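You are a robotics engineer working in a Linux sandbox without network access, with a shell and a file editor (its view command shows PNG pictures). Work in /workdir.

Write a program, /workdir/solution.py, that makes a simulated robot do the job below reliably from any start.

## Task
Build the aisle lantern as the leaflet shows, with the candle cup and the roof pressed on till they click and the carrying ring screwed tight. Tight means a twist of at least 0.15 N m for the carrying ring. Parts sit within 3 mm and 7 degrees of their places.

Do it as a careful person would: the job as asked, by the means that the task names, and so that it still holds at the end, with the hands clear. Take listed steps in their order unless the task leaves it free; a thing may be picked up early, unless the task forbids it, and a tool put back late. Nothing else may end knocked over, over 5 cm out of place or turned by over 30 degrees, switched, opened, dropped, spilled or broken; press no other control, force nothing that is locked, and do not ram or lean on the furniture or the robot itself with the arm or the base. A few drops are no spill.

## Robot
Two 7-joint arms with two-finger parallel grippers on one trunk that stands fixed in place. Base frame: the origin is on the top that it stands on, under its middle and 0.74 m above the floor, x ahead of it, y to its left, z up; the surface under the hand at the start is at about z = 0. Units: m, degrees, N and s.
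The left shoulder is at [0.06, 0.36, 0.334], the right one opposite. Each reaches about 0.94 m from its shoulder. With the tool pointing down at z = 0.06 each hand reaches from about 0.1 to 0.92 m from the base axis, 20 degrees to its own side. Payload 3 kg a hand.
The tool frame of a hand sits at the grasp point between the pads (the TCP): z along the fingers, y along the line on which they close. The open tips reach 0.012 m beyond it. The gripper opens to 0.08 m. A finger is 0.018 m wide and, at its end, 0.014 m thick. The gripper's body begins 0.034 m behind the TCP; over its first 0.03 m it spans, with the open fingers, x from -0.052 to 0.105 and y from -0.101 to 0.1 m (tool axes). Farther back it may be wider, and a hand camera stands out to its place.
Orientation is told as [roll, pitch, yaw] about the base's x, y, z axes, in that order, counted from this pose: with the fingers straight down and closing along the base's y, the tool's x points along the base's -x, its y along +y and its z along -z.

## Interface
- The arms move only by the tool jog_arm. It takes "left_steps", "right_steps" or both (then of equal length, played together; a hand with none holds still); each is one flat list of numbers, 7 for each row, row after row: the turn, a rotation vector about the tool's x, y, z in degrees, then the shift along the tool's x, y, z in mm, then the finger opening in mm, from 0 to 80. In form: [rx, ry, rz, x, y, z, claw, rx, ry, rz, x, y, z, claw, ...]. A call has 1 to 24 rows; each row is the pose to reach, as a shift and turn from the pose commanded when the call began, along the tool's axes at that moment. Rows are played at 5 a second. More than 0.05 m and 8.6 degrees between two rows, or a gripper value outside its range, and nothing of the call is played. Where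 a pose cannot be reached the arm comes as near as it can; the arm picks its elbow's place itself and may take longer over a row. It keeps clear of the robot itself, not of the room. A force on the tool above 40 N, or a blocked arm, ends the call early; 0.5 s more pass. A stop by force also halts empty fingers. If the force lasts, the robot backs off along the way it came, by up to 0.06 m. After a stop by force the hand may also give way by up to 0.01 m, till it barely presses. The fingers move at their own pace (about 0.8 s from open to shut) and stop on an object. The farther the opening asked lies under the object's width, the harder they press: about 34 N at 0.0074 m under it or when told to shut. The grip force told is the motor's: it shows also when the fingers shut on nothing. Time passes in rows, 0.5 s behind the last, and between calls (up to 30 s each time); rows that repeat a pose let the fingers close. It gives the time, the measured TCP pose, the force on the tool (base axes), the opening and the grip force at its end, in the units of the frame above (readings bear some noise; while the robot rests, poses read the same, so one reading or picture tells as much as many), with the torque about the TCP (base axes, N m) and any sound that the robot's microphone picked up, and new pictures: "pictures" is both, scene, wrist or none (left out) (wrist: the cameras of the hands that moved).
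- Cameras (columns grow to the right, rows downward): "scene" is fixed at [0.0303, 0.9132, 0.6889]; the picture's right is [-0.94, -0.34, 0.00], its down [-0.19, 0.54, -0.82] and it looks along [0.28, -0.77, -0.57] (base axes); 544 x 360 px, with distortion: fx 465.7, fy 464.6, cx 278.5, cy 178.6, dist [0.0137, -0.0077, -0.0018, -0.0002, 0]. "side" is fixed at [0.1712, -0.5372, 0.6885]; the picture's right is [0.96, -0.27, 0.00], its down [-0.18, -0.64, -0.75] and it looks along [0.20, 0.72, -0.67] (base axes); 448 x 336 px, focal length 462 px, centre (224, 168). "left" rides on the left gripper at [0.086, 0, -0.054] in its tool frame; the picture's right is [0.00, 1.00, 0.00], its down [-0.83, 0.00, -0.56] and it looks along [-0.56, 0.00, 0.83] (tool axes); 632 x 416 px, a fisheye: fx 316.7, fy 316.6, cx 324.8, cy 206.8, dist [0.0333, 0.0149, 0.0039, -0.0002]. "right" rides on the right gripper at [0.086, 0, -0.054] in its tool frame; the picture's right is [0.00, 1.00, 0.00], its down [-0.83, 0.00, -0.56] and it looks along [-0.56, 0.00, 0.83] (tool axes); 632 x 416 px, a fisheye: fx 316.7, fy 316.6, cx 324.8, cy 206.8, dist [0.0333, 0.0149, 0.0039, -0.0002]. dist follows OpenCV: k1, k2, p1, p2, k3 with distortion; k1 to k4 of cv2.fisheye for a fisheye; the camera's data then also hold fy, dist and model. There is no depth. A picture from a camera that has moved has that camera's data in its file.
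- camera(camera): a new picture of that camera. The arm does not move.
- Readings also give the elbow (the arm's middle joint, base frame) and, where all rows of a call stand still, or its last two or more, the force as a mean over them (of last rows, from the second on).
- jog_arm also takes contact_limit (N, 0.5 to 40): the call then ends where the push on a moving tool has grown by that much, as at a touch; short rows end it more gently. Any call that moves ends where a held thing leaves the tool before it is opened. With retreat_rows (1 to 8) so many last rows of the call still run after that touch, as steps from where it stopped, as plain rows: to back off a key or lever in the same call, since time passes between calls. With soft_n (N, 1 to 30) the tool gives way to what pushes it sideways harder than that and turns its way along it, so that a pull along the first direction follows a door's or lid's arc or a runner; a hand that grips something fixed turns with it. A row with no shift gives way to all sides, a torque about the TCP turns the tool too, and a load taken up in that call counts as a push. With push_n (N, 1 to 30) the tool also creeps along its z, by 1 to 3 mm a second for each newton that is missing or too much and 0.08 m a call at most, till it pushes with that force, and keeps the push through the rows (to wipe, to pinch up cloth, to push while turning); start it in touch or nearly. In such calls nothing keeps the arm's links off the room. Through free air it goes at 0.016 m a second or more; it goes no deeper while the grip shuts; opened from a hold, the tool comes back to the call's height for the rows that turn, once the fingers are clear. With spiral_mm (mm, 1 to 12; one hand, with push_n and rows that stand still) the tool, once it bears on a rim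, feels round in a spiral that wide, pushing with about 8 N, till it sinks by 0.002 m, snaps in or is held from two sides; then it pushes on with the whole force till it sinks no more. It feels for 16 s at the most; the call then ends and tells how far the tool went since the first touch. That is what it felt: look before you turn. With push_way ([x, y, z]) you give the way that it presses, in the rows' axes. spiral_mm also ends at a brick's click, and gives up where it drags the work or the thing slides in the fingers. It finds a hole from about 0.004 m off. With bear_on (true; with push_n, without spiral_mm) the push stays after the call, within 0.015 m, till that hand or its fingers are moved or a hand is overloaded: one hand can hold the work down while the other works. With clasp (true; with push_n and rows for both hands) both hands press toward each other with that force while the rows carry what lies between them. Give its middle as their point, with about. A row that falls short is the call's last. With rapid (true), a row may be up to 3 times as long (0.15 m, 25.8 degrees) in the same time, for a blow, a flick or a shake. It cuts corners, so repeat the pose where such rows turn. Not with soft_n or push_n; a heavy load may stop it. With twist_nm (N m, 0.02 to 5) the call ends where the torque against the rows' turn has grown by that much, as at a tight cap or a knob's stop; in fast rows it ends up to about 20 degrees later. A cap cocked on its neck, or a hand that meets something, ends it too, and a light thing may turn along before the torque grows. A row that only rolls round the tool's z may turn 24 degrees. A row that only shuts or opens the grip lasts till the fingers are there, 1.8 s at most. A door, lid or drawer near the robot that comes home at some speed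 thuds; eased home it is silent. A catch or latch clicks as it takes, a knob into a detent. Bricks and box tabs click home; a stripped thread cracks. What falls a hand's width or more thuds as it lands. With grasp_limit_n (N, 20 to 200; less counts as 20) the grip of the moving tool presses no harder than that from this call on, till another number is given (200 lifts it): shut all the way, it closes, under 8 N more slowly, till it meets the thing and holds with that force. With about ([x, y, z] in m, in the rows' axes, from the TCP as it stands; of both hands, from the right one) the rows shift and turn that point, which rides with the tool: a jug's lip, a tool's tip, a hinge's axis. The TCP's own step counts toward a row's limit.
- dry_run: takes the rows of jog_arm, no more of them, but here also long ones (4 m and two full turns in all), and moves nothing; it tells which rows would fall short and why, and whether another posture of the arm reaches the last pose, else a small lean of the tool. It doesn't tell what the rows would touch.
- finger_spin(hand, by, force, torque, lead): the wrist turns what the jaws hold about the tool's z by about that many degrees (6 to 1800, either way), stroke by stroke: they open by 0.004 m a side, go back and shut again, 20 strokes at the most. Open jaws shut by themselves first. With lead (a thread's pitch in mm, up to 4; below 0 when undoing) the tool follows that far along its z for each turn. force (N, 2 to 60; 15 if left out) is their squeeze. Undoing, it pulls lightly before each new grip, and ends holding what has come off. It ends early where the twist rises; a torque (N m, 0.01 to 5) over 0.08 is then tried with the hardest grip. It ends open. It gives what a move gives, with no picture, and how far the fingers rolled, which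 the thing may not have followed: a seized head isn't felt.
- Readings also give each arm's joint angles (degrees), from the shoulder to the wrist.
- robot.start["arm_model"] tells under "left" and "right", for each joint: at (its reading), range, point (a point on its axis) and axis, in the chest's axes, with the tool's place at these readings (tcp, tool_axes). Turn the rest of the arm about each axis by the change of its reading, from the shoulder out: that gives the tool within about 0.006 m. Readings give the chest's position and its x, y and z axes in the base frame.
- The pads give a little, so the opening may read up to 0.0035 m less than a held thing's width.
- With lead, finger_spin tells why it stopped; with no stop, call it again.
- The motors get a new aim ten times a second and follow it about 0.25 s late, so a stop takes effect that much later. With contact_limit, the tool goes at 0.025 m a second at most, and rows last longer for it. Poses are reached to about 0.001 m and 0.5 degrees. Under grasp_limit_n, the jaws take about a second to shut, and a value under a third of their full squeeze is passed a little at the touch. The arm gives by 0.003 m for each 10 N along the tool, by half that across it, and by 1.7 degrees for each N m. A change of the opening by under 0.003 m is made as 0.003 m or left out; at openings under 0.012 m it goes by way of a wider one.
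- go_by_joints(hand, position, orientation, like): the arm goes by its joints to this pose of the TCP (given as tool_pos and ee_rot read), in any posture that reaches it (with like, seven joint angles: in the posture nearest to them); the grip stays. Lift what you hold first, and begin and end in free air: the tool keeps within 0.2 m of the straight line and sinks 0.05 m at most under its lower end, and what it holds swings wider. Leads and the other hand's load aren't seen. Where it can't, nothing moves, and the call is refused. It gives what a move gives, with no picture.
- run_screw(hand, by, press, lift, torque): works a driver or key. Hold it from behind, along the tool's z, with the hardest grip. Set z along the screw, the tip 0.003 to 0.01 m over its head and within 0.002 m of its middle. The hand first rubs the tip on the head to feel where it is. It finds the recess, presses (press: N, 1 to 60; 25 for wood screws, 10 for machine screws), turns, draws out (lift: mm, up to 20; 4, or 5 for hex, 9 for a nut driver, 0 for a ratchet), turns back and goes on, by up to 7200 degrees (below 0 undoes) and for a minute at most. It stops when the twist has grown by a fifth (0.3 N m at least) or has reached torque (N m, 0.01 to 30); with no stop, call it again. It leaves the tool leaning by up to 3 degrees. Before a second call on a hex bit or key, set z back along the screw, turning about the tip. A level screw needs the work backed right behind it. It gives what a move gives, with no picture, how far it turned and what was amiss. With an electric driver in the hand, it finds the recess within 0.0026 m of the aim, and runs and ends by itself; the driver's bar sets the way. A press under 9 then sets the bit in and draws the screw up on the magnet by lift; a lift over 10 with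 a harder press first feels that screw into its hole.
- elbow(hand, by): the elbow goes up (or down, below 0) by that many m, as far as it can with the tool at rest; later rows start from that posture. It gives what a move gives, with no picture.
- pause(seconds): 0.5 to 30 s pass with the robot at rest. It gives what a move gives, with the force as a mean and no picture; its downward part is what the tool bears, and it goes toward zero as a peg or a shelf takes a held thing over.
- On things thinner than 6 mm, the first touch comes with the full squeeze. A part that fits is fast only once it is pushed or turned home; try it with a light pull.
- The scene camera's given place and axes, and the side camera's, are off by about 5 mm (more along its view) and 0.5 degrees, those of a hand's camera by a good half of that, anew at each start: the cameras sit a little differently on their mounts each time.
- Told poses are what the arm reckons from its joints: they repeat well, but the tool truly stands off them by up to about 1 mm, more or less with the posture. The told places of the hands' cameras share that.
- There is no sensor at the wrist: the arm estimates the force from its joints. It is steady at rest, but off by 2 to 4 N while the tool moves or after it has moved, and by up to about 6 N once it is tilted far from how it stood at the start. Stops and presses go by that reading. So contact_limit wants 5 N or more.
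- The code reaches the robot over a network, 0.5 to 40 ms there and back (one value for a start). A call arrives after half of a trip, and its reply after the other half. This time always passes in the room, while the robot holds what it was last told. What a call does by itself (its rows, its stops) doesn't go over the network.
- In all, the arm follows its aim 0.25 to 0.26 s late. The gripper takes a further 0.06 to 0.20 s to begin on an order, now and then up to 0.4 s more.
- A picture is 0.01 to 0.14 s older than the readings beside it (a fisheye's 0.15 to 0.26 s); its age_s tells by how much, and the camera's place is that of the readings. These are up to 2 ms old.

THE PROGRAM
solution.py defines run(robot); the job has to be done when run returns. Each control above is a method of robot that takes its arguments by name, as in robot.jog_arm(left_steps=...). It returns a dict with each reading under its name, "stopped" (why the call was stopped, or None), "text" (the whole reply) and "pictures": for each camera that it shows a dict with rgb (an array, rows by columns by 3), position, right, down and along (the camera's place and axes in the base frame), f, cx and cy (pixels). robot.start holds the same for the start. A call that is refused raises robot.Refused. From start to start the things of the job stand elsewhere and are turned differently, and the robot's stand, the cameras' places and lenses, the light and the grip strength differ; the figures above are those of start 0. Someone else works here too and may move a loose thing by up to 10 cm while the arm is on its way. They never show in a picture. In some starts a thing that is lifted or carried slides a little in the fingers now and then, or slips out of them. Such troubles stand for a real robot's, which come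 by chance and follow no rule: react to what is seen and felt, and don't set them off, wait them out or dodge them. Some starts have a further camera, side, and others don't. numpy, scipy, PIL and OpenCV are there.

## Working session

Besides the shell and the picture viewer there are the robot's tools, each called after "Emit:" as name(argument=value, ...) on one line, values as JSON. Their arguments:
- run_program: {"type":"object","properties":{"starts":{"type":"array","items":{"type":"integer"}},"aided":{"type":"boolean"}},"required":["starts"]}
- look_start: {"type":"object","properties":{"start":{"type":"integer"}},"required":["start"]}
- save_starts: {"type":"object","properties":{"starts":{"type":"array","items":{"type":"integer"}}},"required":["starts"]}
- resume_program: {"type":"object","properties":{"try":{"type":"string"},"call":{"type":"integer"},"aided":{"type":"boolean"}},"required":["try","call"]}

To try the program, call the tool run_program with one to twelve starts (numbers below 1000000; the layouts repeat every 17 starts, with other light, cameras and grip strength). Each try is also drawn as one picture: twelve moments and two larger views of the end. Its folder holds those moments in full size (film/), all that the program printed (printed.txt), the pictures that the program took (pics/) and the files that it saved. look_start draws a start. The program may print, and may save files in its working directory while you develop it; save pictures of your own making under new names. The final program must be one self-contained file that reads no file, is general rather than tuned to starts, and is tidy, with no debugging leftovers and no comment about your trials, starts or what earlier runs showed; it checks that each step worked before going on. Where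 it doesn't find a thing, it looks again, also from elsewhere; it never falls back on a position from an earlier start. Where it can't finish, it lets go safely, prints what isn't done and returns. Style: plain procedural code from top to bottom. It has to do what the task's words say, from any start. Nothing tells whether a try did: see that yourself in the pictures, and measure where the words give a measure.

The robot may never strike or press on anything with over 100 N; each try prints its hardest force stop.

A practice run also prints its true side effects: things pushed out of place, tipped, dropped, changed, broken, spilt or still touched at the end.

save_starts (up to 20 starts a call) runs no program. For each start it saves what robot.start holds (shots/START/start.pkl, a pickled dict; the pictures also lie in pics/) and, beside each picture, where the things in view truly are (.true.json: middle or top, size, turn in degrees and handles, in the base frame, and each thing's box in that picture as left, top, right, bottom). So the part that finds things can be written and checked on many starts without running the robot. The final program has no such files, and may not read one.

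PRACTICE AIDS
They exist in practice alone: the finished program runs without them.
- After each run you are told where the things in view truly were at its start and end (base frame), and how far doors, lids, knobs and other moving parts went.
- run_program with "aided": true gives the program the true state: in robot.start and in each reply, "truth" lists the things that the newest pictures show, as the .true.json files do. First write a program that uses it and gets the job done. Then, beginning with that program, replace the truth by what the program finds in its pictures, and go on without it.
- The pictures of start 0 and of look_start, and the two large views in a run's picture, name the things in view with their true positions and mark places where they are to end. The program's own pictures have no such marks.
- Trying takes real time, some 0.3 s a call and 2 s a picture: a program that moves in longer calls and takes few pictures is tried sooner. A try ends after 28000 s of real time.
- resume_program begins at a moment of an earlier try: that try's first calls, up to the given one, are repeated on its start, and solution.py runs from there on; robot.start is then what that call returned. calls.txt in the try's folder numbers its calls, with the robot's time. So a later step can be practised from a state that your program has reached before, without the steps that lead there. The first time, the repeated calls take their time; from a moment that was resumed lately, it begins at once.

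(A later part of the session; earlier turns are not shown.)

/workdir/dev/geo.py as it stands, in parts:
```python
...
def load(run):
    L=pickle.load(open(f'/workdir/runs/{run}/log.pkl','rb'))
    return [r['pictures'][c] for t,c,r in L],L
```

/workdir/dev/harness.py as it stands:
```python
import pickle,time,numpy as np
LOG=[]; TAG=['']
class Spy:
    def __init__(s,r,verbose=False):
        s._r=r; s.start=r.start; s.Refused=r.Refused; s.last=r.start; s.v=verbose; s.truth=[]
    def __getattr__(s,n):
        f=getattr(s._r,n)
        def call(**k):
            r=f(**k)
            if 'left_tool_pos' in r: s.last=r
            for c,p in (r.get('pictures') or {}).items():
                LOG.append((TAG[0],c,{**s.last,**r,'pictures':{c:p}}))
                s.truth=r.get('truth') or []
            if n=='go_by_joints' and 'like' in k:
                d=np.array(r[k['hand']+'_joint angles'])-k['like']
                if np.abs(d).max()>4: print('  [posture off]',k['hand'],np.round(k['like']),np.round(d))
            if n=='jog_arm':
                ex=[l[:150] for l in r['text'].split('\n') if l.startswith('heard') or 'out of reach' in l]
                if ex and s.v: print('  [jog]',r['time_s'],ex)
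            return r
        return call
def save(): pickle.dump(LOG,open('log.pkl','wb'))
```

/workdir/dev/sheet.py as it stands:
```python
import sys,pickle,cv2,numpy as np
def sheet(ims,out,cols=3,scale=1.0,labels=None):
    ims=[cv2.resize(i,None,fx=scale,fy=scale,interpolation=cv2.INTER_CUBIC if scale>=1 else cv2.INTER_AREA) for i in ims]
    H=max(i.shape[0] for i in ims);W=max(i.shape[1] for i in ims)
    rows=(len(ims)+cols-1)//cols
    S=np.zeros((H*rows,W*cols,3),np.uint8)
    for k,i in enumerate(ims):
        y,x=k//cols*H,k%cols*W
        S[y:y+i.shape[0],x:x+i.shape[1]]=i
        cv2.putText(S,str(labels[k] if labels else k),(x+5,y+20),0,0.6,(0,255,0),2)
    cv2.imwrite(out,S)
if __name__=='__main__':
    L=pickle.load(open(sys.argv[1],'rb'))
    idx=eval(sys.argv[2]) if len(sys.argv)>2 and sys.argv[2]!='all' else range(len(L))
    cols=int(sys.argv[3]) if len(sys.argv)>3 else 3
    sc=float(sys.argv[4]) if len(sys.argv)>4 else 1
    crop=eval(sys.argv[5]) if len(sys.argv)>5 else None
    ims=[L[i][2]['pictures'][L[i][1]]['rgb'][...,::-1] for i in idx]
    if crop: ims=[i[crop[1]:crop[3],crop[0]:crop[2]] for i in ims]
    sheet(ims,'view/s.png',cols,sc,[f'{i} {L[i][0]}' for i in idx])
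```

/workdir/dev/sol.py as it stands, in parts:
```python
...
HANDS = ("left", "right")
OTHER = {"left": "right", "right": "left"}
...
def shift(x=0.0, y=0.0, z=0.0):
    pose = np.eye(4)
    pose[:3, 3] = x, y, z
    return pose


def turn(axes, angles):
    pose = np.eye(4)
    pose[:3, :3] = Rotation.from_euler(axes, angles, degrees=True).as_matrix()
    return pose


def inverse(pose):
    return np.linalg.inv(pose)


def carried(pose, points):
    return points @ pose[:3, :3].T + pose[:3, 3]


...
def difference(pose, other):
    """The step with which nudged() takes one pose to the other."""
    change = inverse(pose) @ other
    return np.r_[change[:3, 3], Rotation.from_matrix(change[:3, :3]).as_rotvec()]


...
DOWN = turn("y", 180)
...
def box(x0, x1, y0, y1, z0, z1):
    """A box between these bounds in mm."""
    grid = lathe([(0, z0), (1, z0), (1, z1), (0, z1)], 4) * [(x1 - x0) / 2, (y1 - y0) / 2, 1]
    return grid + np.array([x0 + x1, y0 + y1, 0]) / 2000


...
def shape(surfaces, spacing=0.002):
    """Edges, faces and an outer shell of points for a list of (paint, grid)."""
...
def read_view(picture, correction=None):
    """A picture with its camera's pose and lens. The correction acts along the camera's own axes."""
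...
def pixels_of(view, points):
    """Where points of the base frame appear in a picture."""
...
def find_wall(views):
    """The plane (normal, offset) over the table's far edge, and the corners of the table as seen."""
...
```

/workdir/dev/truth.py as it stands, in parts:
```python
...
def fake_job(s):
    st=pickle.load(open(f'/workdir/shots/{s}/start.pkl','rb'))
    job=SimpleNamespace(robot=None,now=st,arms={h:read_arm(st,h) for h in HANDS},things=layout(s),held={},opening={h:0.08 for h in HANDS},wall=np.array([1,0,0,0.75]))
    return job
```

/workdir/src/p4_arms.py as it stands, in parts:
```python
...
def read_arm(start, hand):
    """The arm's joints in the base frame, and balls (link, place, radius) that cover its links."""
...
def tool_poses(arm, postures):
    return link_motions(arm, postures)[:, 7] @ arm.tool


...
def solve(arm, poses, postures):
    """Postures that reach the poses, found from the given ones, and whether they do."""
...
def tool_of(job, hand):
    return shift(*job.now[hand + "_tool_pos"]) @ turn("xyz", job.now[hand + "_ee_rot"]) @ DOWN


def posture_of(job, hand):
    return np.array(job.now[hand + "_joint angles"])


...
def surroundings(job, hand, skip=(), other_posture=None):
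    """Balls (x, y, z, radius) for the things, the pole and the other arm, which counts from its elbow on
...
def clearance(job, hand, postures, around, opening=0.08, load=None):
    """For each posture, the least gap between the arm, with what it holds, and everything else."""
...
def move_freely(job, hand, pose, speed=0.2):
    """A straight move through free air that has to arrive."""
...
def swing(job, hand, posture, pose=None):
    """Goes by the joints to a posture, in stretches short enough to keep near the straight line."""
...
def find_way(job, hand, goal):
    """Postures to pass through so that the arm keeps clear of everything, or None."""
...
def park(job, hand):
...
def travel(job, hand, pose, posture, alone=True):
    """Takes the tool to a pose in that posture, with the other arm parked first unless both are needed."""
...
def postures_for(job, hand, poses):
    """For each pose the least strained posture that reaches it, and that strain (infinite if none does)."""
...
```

Emit:
run_program(starts=[0,3,10,14], aided=true)

```text
start 0: the program ran to its end; ended at 23 s after 17 calls; force stops 0; side effects: none; picture: runs/014_start0/film.png
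truly, at the start (base frame, m): lantern frame middle [0.179, 0.191, 0.072], turned -88.0 degrees; votive candle middle [0.295, 0.24, 0.026], turned 149.0 degrees; lantern pane middle [0.379, 0.02, 0.07], turned -6.0 degrees; lantern pane middle [0.374, -0.024, 0.07], turned -6.0 degrees; lantern pane middle [0.368, -0.075, 0.07], turned -6.0 degrees; lantern pane middle [0.363, -0.119, 0.07], turned -6.0 degrees; chimney hood middle [0.523, -0.002, 0.006], turned -123.0 degrees; candle cup middle [0.436, 0.133, 0.024], turned 61.0 degrees; lantern roof middle [0.338, 0.445, 0.046], turned -97.0 degrees; carrying ring middle [0.21, -0.006, 0.01], turned 56.0 degrees; leaflet middle [0.615, 0.392, 0.133], turned -86.0 degrees; pane block middle [0.371, -0.049, 0.016], turned -96.0 degrees
truly, at the end (base frame, m): lantern frame middle [0.179, 0.191, 0.072], turned -88.0 degrees; votive candle middle [0.295, 0.24, 0.026], turned 149.0 degrees; lantern pane middle [0.379, 0.02, 0.07], turned -6.0 degrees; lantern pane middle [0.374, -0.024, 0.07], turned -6.0 degrees; lantern pane middle [0.368, -0.075, 0.07], turned -6.0 degrees; lantern pane middle [0.363, -0.119, 0.07], turned -6.0 degrees; chimney hood middle [0.523, -0.002, 0.006], turned -123.0 degrees; candle cup middle [0.436, 0.133, 0.024], turned 61.0 degrees; lantern roof middle [0.338, 0.445, 0.046], turned -97.0 degrees; carrying ring middle [0.21, -0.006, 0.01], turned 56.0 degrees; pane block middle [0.371, -0.049, 0.016], turned -96.0 degrees
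left 7.9 [0.3405, 0.3809, 0.3866] [0.2, 34.0, 0.2] [-3.1, -26.3, 0.2, 135.2, -1.7, 105.1, -2.7]
  [posture off] left [ 55.   0.  -1. 108.  -3. 106.  -5.] [-16.   0.  16.  -0.  -0.   0.   0.]
left 11.9 [0.3223, 0.0151, 0.3862] [0.1, 34.4, -59.9] [39.7, 0.7, 14.9, 107.6, -3.4, 106.0, -5.3]
right 18.6 [0.3406, -0.2796, 0.3868] [-0.1, 34.3, -0.3] [10.7, -24.8, 0.3, 134.1, 6.5, 104.4, 10.9]
Traceback (most recent call last):
  File "solution.py", line 6, in run
    try: main(H.Spy(robot,True))
         ~~~~^^^^^^^^^^^^^^^^^^^
  File "solution.py", line 30, in main
    travel(job,h,poses[k],q[k])
    ~~~~~~^^^^^^^^^^^^^^^^^^^^^
  File "/workdir/dev/sol.py", line 536, in travel
    swing(job, hand, way[-1], pose)
    ~~~~~^^^^^^^^^^^^^^^^^^^^^^^^^^
  File "/workdir/dev/sol.py", line 469, in swing
    raise Trouble(f"the {hand} arm has no way there: {refusal}") from None
sol.Trouble: the right arm has no way there: it found no way there; nothing moved

start 3: the program ran to its end; ended at 52 s after 40 calls; force stops 0; side effects: none; picture: runs/014_start3/film.png
truly, at the start (base frame, m): lantern frame middle [0.238, -0.099, 0.072], turned -174.0 degrees; votive candle middle [0.474, 0.051, 0.026], turned 34.0 degrees; lantern pane middle [0.552, -0.171, 0.07], turned -30.0 degrees; lantern pane middle [0.53, -0.21, 0.07], turned -30.0 degrees; lantern pane middle [0.504, -0.254, 0.07], turned -30.0 degrees; lantern pane middle [0.482, -0.293, 0.07], turned -30.0 degrees; chimney hood middle [0.334, -0.337, 0.006], turned 134.0 degrees; candle cup middle [0.21, 0.297, 0.024], turned 117.0 degrees; lantern roof middle [0.339, 0.158, 0.046], turned 113.0 degrees; carrying ring middle [0.259, -0.438, 0.01], turned 10.0 degrees; leaflet middle [0.629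, 0.184, 0.133], turned -93.0 degrees; pane block middle [0.517, -0.232, 0.016], turned -120.0 degrees
truly, at the end (base frame, m): lantern frame middle [0.238, -0.099, 0.072], turned -174.0 degrees; votive candle middle [0.474, 0.051, 0.026], turned 34.0 degrees; lantern pane middle [0.552, -0.171, 0.07], turned -30.0 degrees; lantern pane middle [0.53, -0.21, 0.07], turned -30.0 degrees; lantern pane middle [0.504, -0.254, 0.07], turned -30.0 degrees; lantern pane middle [0.482, -0.293, 0.07], turned -30.0 degrees; chimney hood middle [0.334, -0.337, 0.006], turned 134.0 degrees; candle cup middle [0.21, 0.297, 0.024], turned 117.0 degrees; lantern roof middle [0.339, 0.158, 0.046], turned 113.0 degrees; carrying ring middle [0.259, -0.438, 0.01], turned 10.0 degrees; pane block middle [0.517, -0.232, 0.016], turned -120.0 degrees
left 10.2 [0.3415, 0.3791, 0.3868] [0.1, 34.2, 0.2] [-2.8, -26.0, 0.1, 135.0, -1.5, 105.2, -2.5]
  [posture off] left [ 55.   0.  -1. 108.  -3. 106.  -5.] [-15.  -0.  15.   0.  -0.  -0.  -0.]
left 14.0 [0.3195, 0.0143, 0.3869] [0.0, 34.2, -60.1] [40.0, 0.3, 14.8, 108.0, -3.2, 105.7, -5.3]
right 21.3 [0.3408, -0.2802, 0.3869] [0.0, 34.5, -0.1] [10.5, -24.6, 0.4, 134.0, 6.5, 104.6, 10.6]
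  [posture off] left [  69.   -2.   -0.  136.   -0.   46. -181.] [-9. -0.  9.  0.  1. -0. -1.]
end 52.5

start 10: the program ran to its end; ended at 46 s after 34 calls; force stops 0; side effects: none; picture: runs/014_start10/film.png
truly, at the start (base frame, m): lantern frame middle [0.139, 0.122, 0.072], turned -131.0 degrees; votive candle middle [0.333, 0.433, 0.026], turned 28.0 degrees; lantern pane middle [0.372, -0.009, 0.07], turned -79.0 degrees; lantern pane middle [0.328, -0.017, 0.07], turned -79.0 degrees; lantern pane middle [0.278, -0.028, 0.07], turned -79.0 degrees; lantern pane middle [0.234, -0.036, 0.07], turned -79.0 degrees; chimney hood middle [0.366, 0.212, 0.006], turned 146.0 degrees; candle cup middle [0.467, 0.13, 0.024], turned -72.0 degrees; lantern roof middle [0.518, 0.392, 0.046], turned 36.0 degrees; carrying ring middle [0.125, -0.054, 0.01], turned -115.0 degrees; leaflet middle [0.685, 0.092, 0.133], turned -134.0 degrees; pane block middle [0.303, -0.023, 0.016], turned -169.0 degrees
truly, at the end (base frame, m): lantern frame middle [0.139, 0.122, 0.072], turned -131.0 degrees; votive candle middle [0.333, 0.433, 0.026], turned 28.0 degrees; lantern pane middle [0.372, -0.009, 0.07], turned -79.0 degrees; lantern pane middle [0.328, -0.017, 0.07], turned -79.0 degrees; lantern pane middle [0.278, -0.028, 0.07], turned -79.0 degrees; lantern pane middle [0.234, -0.036, 0.07], turned -79.0 degrees; chimney hood middle [0.366, 0.212, 0.006], turned 146.0 degrees; candle cup middle [0.467, 0.13, 0.024], turned -72.0 degrees; lantern roof middle [0.518, 0.392, 0.046], turned 36.0 degrees; carrying ring middle [0.125, -0.054, 0.01], turned -115.0 degrees; pane block middle [0.303, -0.023, 0.016], turned -169.0 degrees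; leaflet middle [0.685, 0.092, 0.133], turned -134.0 degrees
left 7.1 [0.3404, 0.3804, 0.3893] [0.0, 34.0, -0.1] [-2.8, -26.4, 0.0, 134.9, -1.7, 105.4, -2.9]
  [posture off] left [ 55.   0.  -1. 108.  -3. 106.  -5.] [-16.  -0.  16.   0.   0.   0.   0.]
left 11.1 [0.3205, 0.0162, 0.3901] [-0.2, 34.3, -59.8] [39.5, 0.3, 14.9, 107.6, -3.0, 106.4, -5.2]
right 19.4 [0.32, -0.244, 0.3875] [0.2, 34.1, 60.3] [34.7, -28.9, 0.1, 137.9, -14.0, 102.2, -24.5]
  [posture off] right [  81.   -3.   -0.  137.   -0.   46. -179.] [-6. -0.  7.  0.  1. -0. -0.]
  [jog] 29.3 ['right hand out of reach, approached as far as the arm can: row 3 (row 3: the arm would meet the other arm; short by 0.0 m and 17.0 degrees)']
end 46.4

start 14: the program ran to its end; ended at 45 s after 34 calls; force stops 0; side effects: none; picture: runs/014_start14/film.png
truly, at the start (base frame, m): lantern frame middle [0.354, 0.166, 0.072], turned 40.0 degrees; votive candle middle [0.318, 0.339, 0.026], turned 69.0 degrees; lantern pane middle [0.233, 0.03, 0.07], turned -36.0 degrees; lantern pane middle [0.207, -0.005, 0.07], turned -36.0 degrees; lantern pane middle [0.176, -0.047, 0.07], turned -36.0 degrees; lantern pane middle [0.15, -0.083, 0.07], turned -36.0 degrees; chimney hood middle [0.426, -0.067, 0.006], turned -49.0 degrees; candle cup middle [0.505, 0.134, 0.024], turned 4.0 degrees; lantern roof middle [0.52, 0.347, 0.046], turned -15.0 degrees; carrying ring middle [0.136, 0.074, 0.01], turned 63.0 degrees; leaflet middle [0.701, 0.105, 0.133], turned -138.0 degrees
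truly, at the end (base frame, m): lantern frame middle [0.354, 0.166, 0.072], turned 40.0 degrees; votive candle middle [0.318, 0.339, 0.026], turned 69.0 degrees; lantern pane middle [0.233, 0.03, 0.07], turned -36.0 degrees; lantern pane middle [0.207, -0.005, 0.07], turned -36.0 degrees; lantern pane middle [0.176, -0.047, 0.07], turned -36.0 degrees; lantern pane middle [0.15, -0.083, 0.07], turned -36.0 degrees; chimney hood middle [0.426, -0.067, 0.006], turned -49.0 degrees; candle cup middle [0.505, 0.134, 0.024], turned 4.0 degrees; lantern roof middle [0.52, 0.347, 0.046], turned -15.0 degrees; carrying ring middle [0.136, 0.074, 0.01], turned 63.0 degrees; pane block middle [0.191, -0.026, 0.016], turned -126.0 degrees; leaflet middle [0.701, 0.105, 0.133], turned -138.0 degrees
left 6.3 [0.3404, 0.3797, 0.3869] [0.2, 33.9, 0.3] [-3.1, -26.4, 0.3, 135.2, -1.5, 105.1, -2.6]
  [posture off] left [ 55.   0.  -1. 108.  -3. 106.  -5.] [-8. -0.  8.  0.  0. -0. -0.]
left 10.4 [0.3209, 0.015, 0.3871] [-0.2, 34.1, -59.9] [47.0, 0.3, 7.4, 107.9, -3.0, 105.7, -5.3]
right 17.5 [0.3207, -0.2444, 0.3866] [-0.1, 34.3, 60.2] [34.9, -28.8, 0.0, 137.9, -14.3, 102.1, -24.4]
  [posture off] right [  28.   -4.   21.  125.  -15.   78. -106.] [ 4.  0. -4. -0. -0.  0.  0.]
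end 45.1
```

```bash
cd /workdir; ls runs | tail -4
```

```text
014_start0
014_start10
014_start14
014_start3
```

```bash
cd /workdir; python3 - <<'E'
import pickle,sys
sys.path.insert(0,'dev')
from sheet import sheet
ims=[];lab=[]
for r,idx in(('014_start0',[0,1,3,4]),('014_start10',[1,2])):
    L=pickle.load(open(f'runs/{r}/log.pkl','rb'))
    for i in idx: ims.append(L[i][2]['pictures'][L[i][1]]['rgb'][...,::-1]); lab.append(r[4:]+L[i][0])
sheet(ims,'view/s.png',2,0.9,lab)
E
```

```text
(no output)
```

View /workdir/view/s.png

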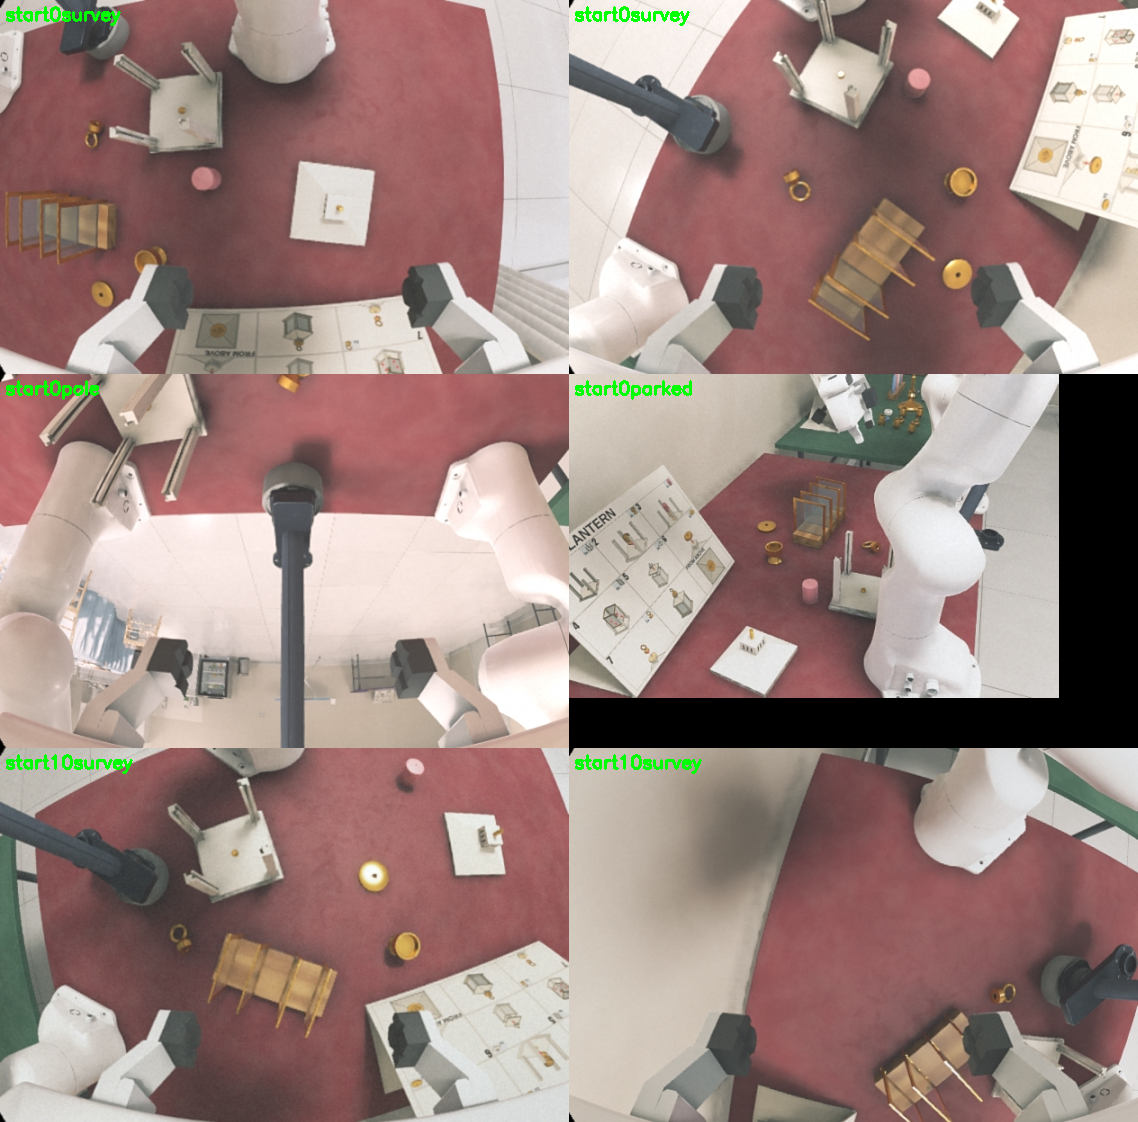

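```bash
cd /workdir; cp solution.py dev/survey_test.py; cat > solution.py <<'E'
import sys,os,traceback,re
sys.path.insert(0,'/workdir/dev')
from truth import *
import harness as H
def run(robot):
    try: main(H.Spy(robot,True))
    except Exception: traceback.print_exc(file=sys.stdout)
    H.save()
def main(robot):
    s=int(os.getcwd().split('start')[-1]); st=robot.start
    job=SimpleNamespace(robot=robot,now=st,arms={h:read_arm(st,h) for h in HANDS},things={},held={},opening={h:0.08 for h in HANDS})
    job.wall=find_wall([read_view(p) for p in st['pictures'].values()])[0]
    job.mounts={h:inverse(tool_of(job,h))@read_view(st['pictures'][h]).camera for h in HANDS}
    for h in HANDS:
        T=tool_of(job,h); move_freely(job,h,shift(z=0.4-T[2,3])@T)
    out=[]
    def probe(h,tag,A,B):
        T=tool_of(job,h)
        poses=[shift(*(A[:3,3]*(1-u)+B*u-A[:3,3]))@A for u in np.linspace(0,1,24)]
        rows=[]
        for P in poses:
            d=difference(T,P); rows+=[*np.degrees(d[3:]),*(d[:3]*1000),80]
        r=robot.dry_run(**{h+'_steps':[float(v) for v in rows]})
        t=r['text']
        out.append((h,tag,poses,t,posture_of(job,h),posture_of(job,OTHER[h])))
        if len(out)<3: print(t[:600])
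    for h in HANDS:
        o=OTHER[h]; sg=1 if h=='left' else -1
        for az in (30,-60):
            arm=job.arms[o]
            q=np.array([np.sign(arm.axes[0,2])*-sg*az,-15,0,45,0,150,0.])
            P=shift(0.36,0.1*sg,0.4)@DOWN; travel(job,h,P,postures_for(job,h,P[None])[0][0],alone=False)
            for w in find_way(job,o,q): swing(job,o,w)
            P=shift(0.3,-0.1*sg,0.4)@turn('z',-60*sg)@DOWN; travel(job,h,P,postures_for(job,h,P[None])[0][0],alone=False)
            for z in (0.02,0.12,0.26):
                for yaw in (-150,-60,30):
                    probe(h,('base',az,z,yaw),shift(0.3,-0.15*sg,z)@turn('z',yaw*sg)@DOWN,np.array([0.12,-0.31*sg,z]))
            if az==30:
                for z in (0.02,0.12,0.26,0.45):
                    for yaw in (-180,-90,0):
                        probe(h,('pole',az,z,yaw),shift(0.24,-0.03*sg,z)@turn('z',yaw*sg)@DOWN,np.array([0.05,-0.01*sg,z]))
                P=shift(0.42,0.3*sg,0.4)@DOWN; travel(job,h,P,postures_for(job,h,P[None])[0][0],alone=False)
                for z in (0.02,0.12,0.26):
                    for yaw in (-180,-90,0):
                        probe(h,('own',az,z,yaw),shift(0.42,0.36*sg,z)@turn('z',yaw*sg)@DOWN,np.array([0.2,0.36*sg,z]))
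        H.TAG[0]='p'; robot.camera(camera='scene'); robot.camera(camera=o)
    pickle.dump(out,open('probe.pkl','wb'))
E
```

```text
(no output)
```

Emit:
run_program(starts=[11], aided=true)

```text
start 11: the program ran to its end; ended at 20 s after 53 calls; force stops 0; side effects: none; picture: runs/015_start11/film.png
truly, at the start (base frame, m): lantern frame middle [0.215, 0.013, 0.072], turned 88.0 degrees; votive candle middle [0.402, 0.111, 0.026], turned -75.0 degrees; lantern pane middle [0.447, -0.031, 0.07], turned -2.0 degrees; lantern pane middle [0.445, -0.075, 0.07], turned -2.0 degrees; lantern pane middle [0.443, -0.127, 0.07], turned -2.0 degrees; lantern pane middle [0.441, -0.171, 0.07], turned -2.0 degrees; chimney hood middle [0.477, -0.264, 0.006], turned 172.0 degrees; candle cup middle [0.223, 0.193, 0.024], turned -180.0 degrees; lantern roof middle [0.375, 0.33, 0.046], turned 127.0 degrees; carrying ring middle [0.334, -0.077, 0.01], turned 26.0 degrees; leaflet middle [0.609, 0.356, 0.133], turned -87.0 degrees; pane block middle [0.444, -0.101, 0.016], turned -92.0 degrees
truly, at the end (base frame, m): lantern frame middle [0.215, 0.013, 0.072], turned 88.0 degrees; votive candle middle [0.402, 0.111, 0.026], turned -75.0 degrees; lantern pane middle [0.447, -0.031, 0.07], turned -2.0 degrees; lantern pane middle [0.445, -0.075, 0.07], turned -2.0 degrees; lantern pane middle [0.443, -0.127, 0.07], turned -2.0 degrees; lantern pane middle [0.441, -0.171, 0.07], turned -2.0 degrees; chimney hood middle [0.477, -0.264, 0.006], turned 172.0 degrees; candle cup middle [0.223, 0.193, 0.024], turned -180.0 degrees; lantern roof middle [0.375, 0.33, 0.046], turned 127.0 degrees; carrying ring middle [0.334, -0.077, 0.01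], turned 26.0 degrees; pane block middle [0.444, -0.101, 0.016], turned -92.0 degrees
left hand would fall short: row 17, 18, 19, 20, 21, 22, 23, 24 (row 17: the arm would meet the robot's body; short by 0.008 m and 0.0 degrees; no clear posture reaches the last pose from here)
left hand would fall short: row 12, 13, 14, 15, 16, 17, 18, 19, 20, 21, 22, 23, 24 (row 12: the arm would meet the robot's body; short by 0.004 m and 0.0 degrees; no clear posture reaches the last pose from here)
  [posture off] right [ 60. -15.   0.  45.   0. 150.   0.] [-6. -0.  3.  0.  2. -0. -2.]
Traceback (most recent call last):
  File "solution.py", line 6, in run
    try: main(H.Spy(robot,True))
         ~~~~^^^^^^^^^^^^^^^^^^^
  File "solution.py", line 32, in main
    P=shift(0.36,0.1*sg,0.4)@DOWN; travel(job,h,P,postures_for(job,h,P[None])[0][0],alone=False)
                                   ~~~~~~^^^^^^^^^^^^^^^^^^^^^^^^^^^^^^^^^^^^^^^^^^^^^^^^^^^^^^^
  File "/workdir/dev/sol.py", line 533, in travel
    raise Trouble(f"no clear way for the {hand} arm")
sol.Trouble: no clear way for the right arm
```

```bash
cd /workdir/dev; python3 - <<'E'
from truth import *
np.set_printoptions(precision=3,suppress=True,linewidth=200)
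job=fake_job(11); job.things={}
job.now=dict(job.now)
job.now['right_joint angles']=[54,-15,3,45,2,150,-2]
job.now['left_joint angles']=postures_for(job,'left',(shift(0.42,0.3,0.4)@DOWN)[None])[0][0]
g=postures_for(job,'right',(shift(0.36,-0.1,0.4)@DOWN)[None]); print(g)
path=np.linspace(posture_of(job,'right'),g[0][0],12)
print(clearance(job,'right',path,surroundings(job,'right',other_posture=posture_of(job,'left'))))
print(tool_poses(job.arms['right'],path)[:,:3,3])
print(find_way(job,'right',g[0][0]))
E
```

```text
(array([[ 40.922, -29.067,  -0.002, 137.512,  -0.009,  71.551,  40.927]]), array([0.]))
[0.096 0.1   0.1   0.1   0.098 0.1   0.1   0.1   0.1   0.1   0.1   0.1  ]
[[ 0.162 -0.18   0.827]
 [ 0.189 -0.151  0.809]
 [ 0.216 -0.126  0.786]
 [ 0.242 -0.105  0.757]
 [ 0.267 -0.089  0.723]
 [ 0.291 -0.077  0.685]
 [ 0.312 -0.069  0.643]
 [ 0.33  -0.067  0.598]
 [ 0.344 -0.069  0.55 ]
 [ 0.355 -0.075  0.501]
 [ 0.36  -0.086  0.451]
 [ 0.36  -0.1    0.4  ]]
[[ 40.922 -29.067  -0.002 137.512  -0.009  71.551  40.927]]
```

```bash
cd /workdir; python3 - <<'E'
s=open('solution.py').read()
s=s.replace("robot.camera(camera=o)\n","robot.camera(camera=o); park(job,h); pickle.dump(out,open('probe.pkl','wb'))\n").replace("if len(out)<3: print(t[:600])","")
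open('solution.py','w').write(s)
E
```

```text
(no output)
```

Emit:
run_program(starts=[11])

```text
start 11: the program ran to its end; ended at 50 s after 109 calls; force stops 0; side effects: none; picture: runs/016_start11/film.png
truly, at the start (base frame, m): lantern frame middle [0.215, 0.013, 0.072], turned 88.0 degrees; votive candle middle [0.402, 0.111, 0.026], turned -75.0 degrees; lantern pane middle [0.447, -0.031, 0.07], turned -2.0 degrees; lantern pane middle [0.445, -0.075, 0.07], turned -2.0 degrees; lantern pane middle [0.443, -0.127, 0.07], turned -2.0 degrees; lantern pane middle [0.441, -0.171, 0.07], turned -2.0 degrees; chimney hood middle [0.477, -0.264, 0.006], turned 172.0 degrees; candle cup middle [0.223, 0.193, 0.024], turned -180.0 degrees; lantern roof middle [0.375, 0.33, 0.046], turned 127.0 degrees; carrying ring middle [0.334, -0.077, 0.01], turned 26.0 degrees; leaflet middle [0.609, 0.356, 0.133], turned -87.0 degrees; pane block middle [0.444, -0.101, 0.016], turned -92.0 degrees
truly, at the end (base frame, m): lantern frame middle [0.215, 0.013, 0.072], turned 88.0 degrees; votive candle middle [0.402, 0.111, 0.026], turned -75.0 degrees; lantern pane middle [0.447, -0.031, 0.07], turned -2.0 degrees; lantern pane middle [0.445, -0.075, 0.07], turned -2.0 degrees; lantern pane middle [0.443, -0.127, 0.07], turned -2.0 degrees; lantern pane middle [0.441, -0.171, 0.07], turned -2.0 degrees; chimney hood middle [0.477, -0.264, 0.006], turned 172.0 degrees; candle cup middle [0.223, 0.193, 0.024], turned -180.0 degrees; lantern roof middle [0.375, 0.33, 0.046], turned 127.0 degrees; carrying ring middle [0.334, -0.077, 0.01], turned 26.0 degrees
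  [posture off] left [ 60. -15.   0.  45.   0. 150.   0.] [-5. -0.  2.  0.  1. -0. -1.]
```

```bash
cd /workdir/dev; cat > probe_eval.py <<'E'
from truth import *
import re
np.set_printoptions(precision=3,suppress=True,linewidth=200)
job=fake_job(11); job.things={}; job.now=dict(job.now)
for h,tag,poses,t,q,qo in pickle.load(open(sorted(glob.glob('../runs/*/probe.pkl'))[-1],'rb')):
    m=re.search(r'\(row (\d+): ([^;]*)',t)
    if not m: print(h,tag,'ok'); continue
    k=int(m.group(1))-1; arm=job.arms[h]
    qs=[]; c=q[None]
    for P in poses[:k+1]:
        c,ok=solve(arm,P[None],c); qs.append(c[0])
    g=clearance(job,h,np.array(qs[-2:]),surroundings(job,h,other_posture=qo))
    print(h[0],tag,k,m.group(2)[14:],poses[k][:2,3],g,'J4 %d'%qs[-1][3])
E
python3 probe_eval.py
```

```text
l ('base', 30, 0.02, -150) 16 meet the robot's body [ 0.175 -0.261] [-0.003 -0.011] J4 106
l ('base', 30, 0.02, -60) 12 meet the robot's body [ 0.206 -0.233] [0.013 0.003] J4 111
l ('base', 30, 0.02, 30) 11 meet the robot's body [ 0.214 -0.227] [0.018 0.013] J4 112
l ('base', 30, 0.12, -150) 13 meet the other arm [ 0.198 -0.24 ] [ 0.004 -0.004] J4 112
l ('base', 30, 0.12, -60) 13 meet the other arm [ 0.198 -0.24 ] [ 0.003 -0.008] J4 112
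l ('base', 30, 0.12, 30) 12 meet the other arm [ 0.206 -0.233] [0.013 0.002] J4 113
l ('base', 30, 0.26, -150) 13 meet the other arm [ 0.198 -0.24 ] [-0.01  -0.019] J4 108
l ('base', 30, 0.26, -60) 8 meet the other arm [ 0.237 -0.206] [ 0.007 -0.004] J4 114
l ('base', 30, 0.26, 30) 7 meet the other arm [ 0.245 -0.199] [0.014 0.004] J4 115
l ('pole', 30, 0.02, -180) 19 meet the robot's body [ 0.083 -0.013] [-0.041 -0.049] J4 157
l ('pole', 30, 0.02, -90) 14 meet the robot's body [ 0.124 -0.018] [-0.029 -0.038] J4 155
l ('pole', 30, 0.02, 0) 13 meet the robot's body [ 0.133 -0.019] [-0.024 -0.032] J4 155
l ('pole', 30, 0.12, -180) 23 meet the robot's body [ 0.05 -0.01] [-0.054 -0.06 ] J4 161
l ('pole', 30, 0.12, -90) 17 meet the robot's body [ 0.1   -0.015] [-0.054 -0.06 ] J4 160
l ('pole', 30, 0.12, 0) 17 meet the robot's body [ 0.1   -0.015] [-0.057 -0.06 ] J4 160
left ('pole', 30, 0.26, -180) ok
l ('pole', 30, 0.26, -90) 21 meet the robot's body [ 0.067 -0.012] [-0.04 -0.04] J4 155
l ('pole', 30, 0.26, 0) 20 meet the robot's body [ 0.075 -0.013] [-0.04 -0.04] J4 155
left ('pole', 30, 0.45, -180) ok
left ('pole', 30, 0.45, -90) ok
left ('pole', 30, 0.45, 0) ok
l ('own', 30, 0.02, -180) 0  end (1 is at the shoulder) [0.42 0.36] [0.047] J4 151
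l ('own', 30, 0.02, -90) 16 its end (1 is at the shoulder) [0.267 0.36 ] [0.046 0.042] J4 171
l ('own', 30, 0.02, 0) 16 its end (1 is at the shoulder) [0.267 0.36 ] [0.043 0.039] J4 171
l ('own', 30, 0.12, -180) 0  end (1 is at the shoulder) [0.42 0.36] [-0.003] J4 156
l ('own', 30, 0.12, -90) 11  end (1 is at the shoulder) [0.315 0.36 ] [0.076 0.074] J4 171
l ('own', 30, 0.12, 0) 11  end (1 is at the shoulder) [0.315 0.36 ] [0.093 0.091] J4 171
l ('own', 30, 0.26, -180) 0 its end (1 is at the shoulder) [0.42 0.36] [0.004] J4 149
l ('own', 30, 0.26, -90) 15 meet the robot's body [0.277 0.36 ] [0.004 0.   ] J4 171
l ('own', 30, 0.26, 0) 15 meet the robot's body [0.277 0.36 ] [ 0.003 -0.001] J4 171
l ('base', -60, 0.02, -150) 16 meet the robot's body [ 0.175 -0.261] [ 0.002 -0.008] J4 106
l ('base', -60, 0.02, -60) 12 meet the robot's body [ 0.206 -0.233] [0.013 0.003] J4 111
l ('base', -60, 0.02, 30) 11 meet the robot's body [ 0.214 -0.227] [0.016 0.013] J4 112
l ('base', -60, 0.12, -150) 19 meet the other arm [ 0.151 -0.282] [-0.029 -0.039] J4 104
l ('base', -60, 0.12, -60) 15 meet the other arm [ 0.183 -0.254] [-0.018 -0.028] J4 110
l ('base', -60, 0.12, 30) 14 meet the other arm [ 0.19  -0.247] [-0.008 -0.019] J4 111
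l ('base', -60, 0.26, -150) 18 meet the other arm [ 0.159 -0.275] [-0.034 -0.043] J4 102
l ('base', -60, 0.26, -60) 14 meet the other arm [ 0.19  -0.247] [-0.007 -0.015] J4 107
l ('base', -60, 0.26, 30) 14 meet the other arm [ 0.19  -0.247] [-0.005 -0.016] J4 107
r ('base', 30, 0.02, -150) 16 meet the robot's body [0.175 0.261] [-0.004 -0.012] J4 106
r ('base', 30, 0.02, -60) 12 meet the robot's body [0.206 0.233] [0.013 0.003] J4 111
r ('base', 30, 0.02, 30) 11 meet the robot's body [0.214 0.227] [0.018 0.013] J4 112
r ('base', 30, 0.12, -150) 13 meet the other arm [0.198 0.24 ] [ 0.003 -0.004] J4 112
r ('base', 30, 0.12, -60) 13 meet the other arm [0.198 0.24 ] [ 0.003 -0.008] J4 112
r ('base', 30, 0.12, 30) 12 meet the other arm [0.206 0.233] [0.013 0.002] J4 113
r ('base', 30, 0.26, -150) 13 meet the other arm [0.198 0.24 ] [-0.011 -0.02 ] J4 108
r ('base', 30, 0.26, -60) 7 meet the other arm [0.245 0.199] [0.016 0.006] J4 115
r ('base', 30, 0.26, 30) 7 meet the other arm [0.245 0.199] [0.013 0.003] J4 115
r ('pole', 30, 0.02, -180) 19 meet the robot's body [0.083 0.013] [-0.041 -0.049] J4 157
r ('pole', 30, 0.02, -90) 14 meet the robot's body [0.124 0.018] [-0.03  -0.038] J4 155
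r ('pole', 30, 0.02, 0) 13 meet the robot's body [0.133 0.019] [-0.026 -0.032] J4 155
r ('pole', 30, 0.12, -180) 23 meet the robot's body [0.05 0.01] [-0.054 -0.06 ] J4 161
r ('pole', 30, 0.12, -90) 17 meet the robot's body [0.1   0.015] [-0.054 -0.06 ] J4 160
r ('pole', 30, 0.12, 0) 17 meet the robot's body [0.1   0.015] [-0.057 -0.06 ] J4 160
right ('pole', 30, 0.26, -180) ok
r ('pole', 30, 0.26, -90) 21 meet the robot's body [0.067 0.012] [-0.04 -0.04] J4 155
r ('pole', 30, 0.26, 0) 20 meet the robot's body [0.075 0.013] [-0.04 -0.04] J4 155
right ('pole', 30, 0.45, -180) ok
right ('pole', 30, 0.45, -90) ok
right ('pole', 30, 0.45, 0) ok
r ('own', 30, 0.02, -180) 0  end (1 is at the shoulder) [ 0.42 -0.36] [0.047] J4 151
r ('own', 30, 0.02, -90) 16 its end (1 is at the shoulder) [ 0.267 -0.36 ] [0.046 0.042] J4 171
r ('own', 30, 0.02, 0) 16 its end (1 is at the shoulder) [ 0.267 -0.36 ] [0.043 0.039] J4 171
r ('own', 30, 0.12, -180) 0  end (1 is at the shoulder) [ 0.42 -0.36] [-0.004] J4 156
r ('own', 30, 0.12, -90) 11  end (1 is at the shoulder) [ 0.315 -0.36 ] [0.076 0.074] J4 171
r ('own', 30, 0.12, 0) 11  end (1 is at the shoulder) [ 0.315 -0.36 ] [0.093 0.091] J4 171
r ('own', 30, 0.26, -180) 0 its end (1 is at the shoulder) [ 0.42 -0.36] [0.004] J4 149
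r ('own', 30, 0.26, -90) 15 meet the robot's body [ 0.277 -0.36 ] [0.004 0.   ] J4 171
r ('own', 30, 0.26, 0) 15 meet the robot's body [ 0.277 -0.36 ] [ 0.003 -0.001] J4 171
r ('base', -60, 0.02, -150) 16 meet the robot's body [0.175 0.261] [ 0.002 -0.008] J4 106
r ('base', -60, 0.02, -60) 12 meet the robot's body [0.206 0.233] [0.013 0.003] J4 111
r ('base', -60, 0.02, 30) 11 meet the robot's body [0.214 0.227] [0.018 0.013] J4 112
r ('base', -60, 0.12, -150) 19 meet the other arm [0.151 0.282] [-0.029 -0.039] J4 104
r ('base', -60, 0.12, -60) 15 meet the other arm [0.183 0.254] [-0.018 -0.028] J4 110
r ('base', -60, 0.12, 30) 14 meet the other arm [0.19  0.247] [-0.008 -0.019] J4 111
r ('base', -60, 0.26, -150) 18 meet the other arm [0.159 0.275] [-0.033 -0.041] J4 102
r ('base', -60, 0.26, -60) 15 meet the other arm [0.183 0.254] [-0.015 -0.025] J4 106
r ('base', -60, 0.26, 30) 14 meet the other arm [0.19  0.247] [-0.005 -0.016] J4 107
```

```bash
cd /workdir/dev; cat > vis.py <<'E'
from truth import *
from sheet import sheet
np.set_printoptions(precision=4,suppress=True,linewidth=200)
def load(run): return pickle.load(open(f'/workdir/runs/{run}/log.pkl','rb'))
def view_of(e,corr=None): return read_view(e[2]['pictures'][e[1]],corr)
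def tool_in(e,h=None):
    h=h or e[1]; return shift(*e[2][h+'_tool_pos'])@turn('xyz',e[2][h+'_ee_rot'])@DOWN
def ortho(view,T,hx,hy,res,grid=0.005):
    a=np.arange(-hx,hx,res); b=np.arange(hy,-hy,-res)
    P=carried(T,np.dstack([*np.meshgrid(a,b),np.zeros((len(b),len(a)))]))
    uv=pixels_of(view,P).astype(np.float32)
    im=cv2.remap(np.ascontiguousarray(view.rgb[...,::-1]),uv,None,cv2.INTER_CUBIC)
    if grid:
        for v in np.arange(-np.floor(hx/grid),np.floor(hx/grid)+1)*grid:
            for w in np.arange(-np.floor(hy/grid),np.floor(hy/grid)+1)*grid:
                cv2.circle(im,(int(round((v+hx)/res)),int(round((hy-w)/res))),3 if abs(v)+abs(w)<1e-9 else 1,(255,0,0),-1)
    return im
def overlay(view,pts,scale=4,pad=15,box=None,colors=None):
    uv=pixels_of(view,pts)
    if box is None:
        lo=np.maximum(uv.min(0)-pad,0).astype(int); hi=np.minimum(uv.max(0)+pad,view.rgb.shape[1::-1]).astype(int)
    else: lo,hi=np.array(box[:2]),np.array(box[2:])
    im=np.ascontiguousarray(view.rgb[lo[1]:hi[1],lo[0]:hi[0],::-1])
    if scale>20: scale=scale/max(im.shape[:2])
    im=cv2.resize(im,None,fx=scale,fy=scale,interpolation=cv2.INTER_CUBIC)
    for i,p in enumerate((uv-lo+0.5)*scale-0.5):
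        cv2.circle(im,(int(round(p[0]*16)),int(round(p[1]*16))),12,(0,255,0) if colors is None else colors[i],-1,cv2.LINE_AA,4)
    return im
E
python3 - <<'E'
from vis import *
L=load('014_start0')
ims=[]
for i in (1,2,3):
    v=view_of(L[i]); 
    ims.append(ortho(v,shift(0,0,0.2)@turn('x',90),0.15,0.22,0.001,0.05) if i<3 else ortho(v,shift(-0.04,0,0.2)@turn('xz',(90,90)),0.15,0.22,0.001,0.05))
L=load('014_start10'); ims.append(ortho(view_of(L[2]),shift(0,0,0.2)@turn('x',90),0.15,0.22,0.001,0.05))
ims[0]=ortho(view_of(load('014_start0')[0]),shift(0,0,0.2)@turn('x',90),0.15,0.22,0.001,0.05)
sheet(ims,'../view/s.png',4,1)
E
```

```text
(no output)
```

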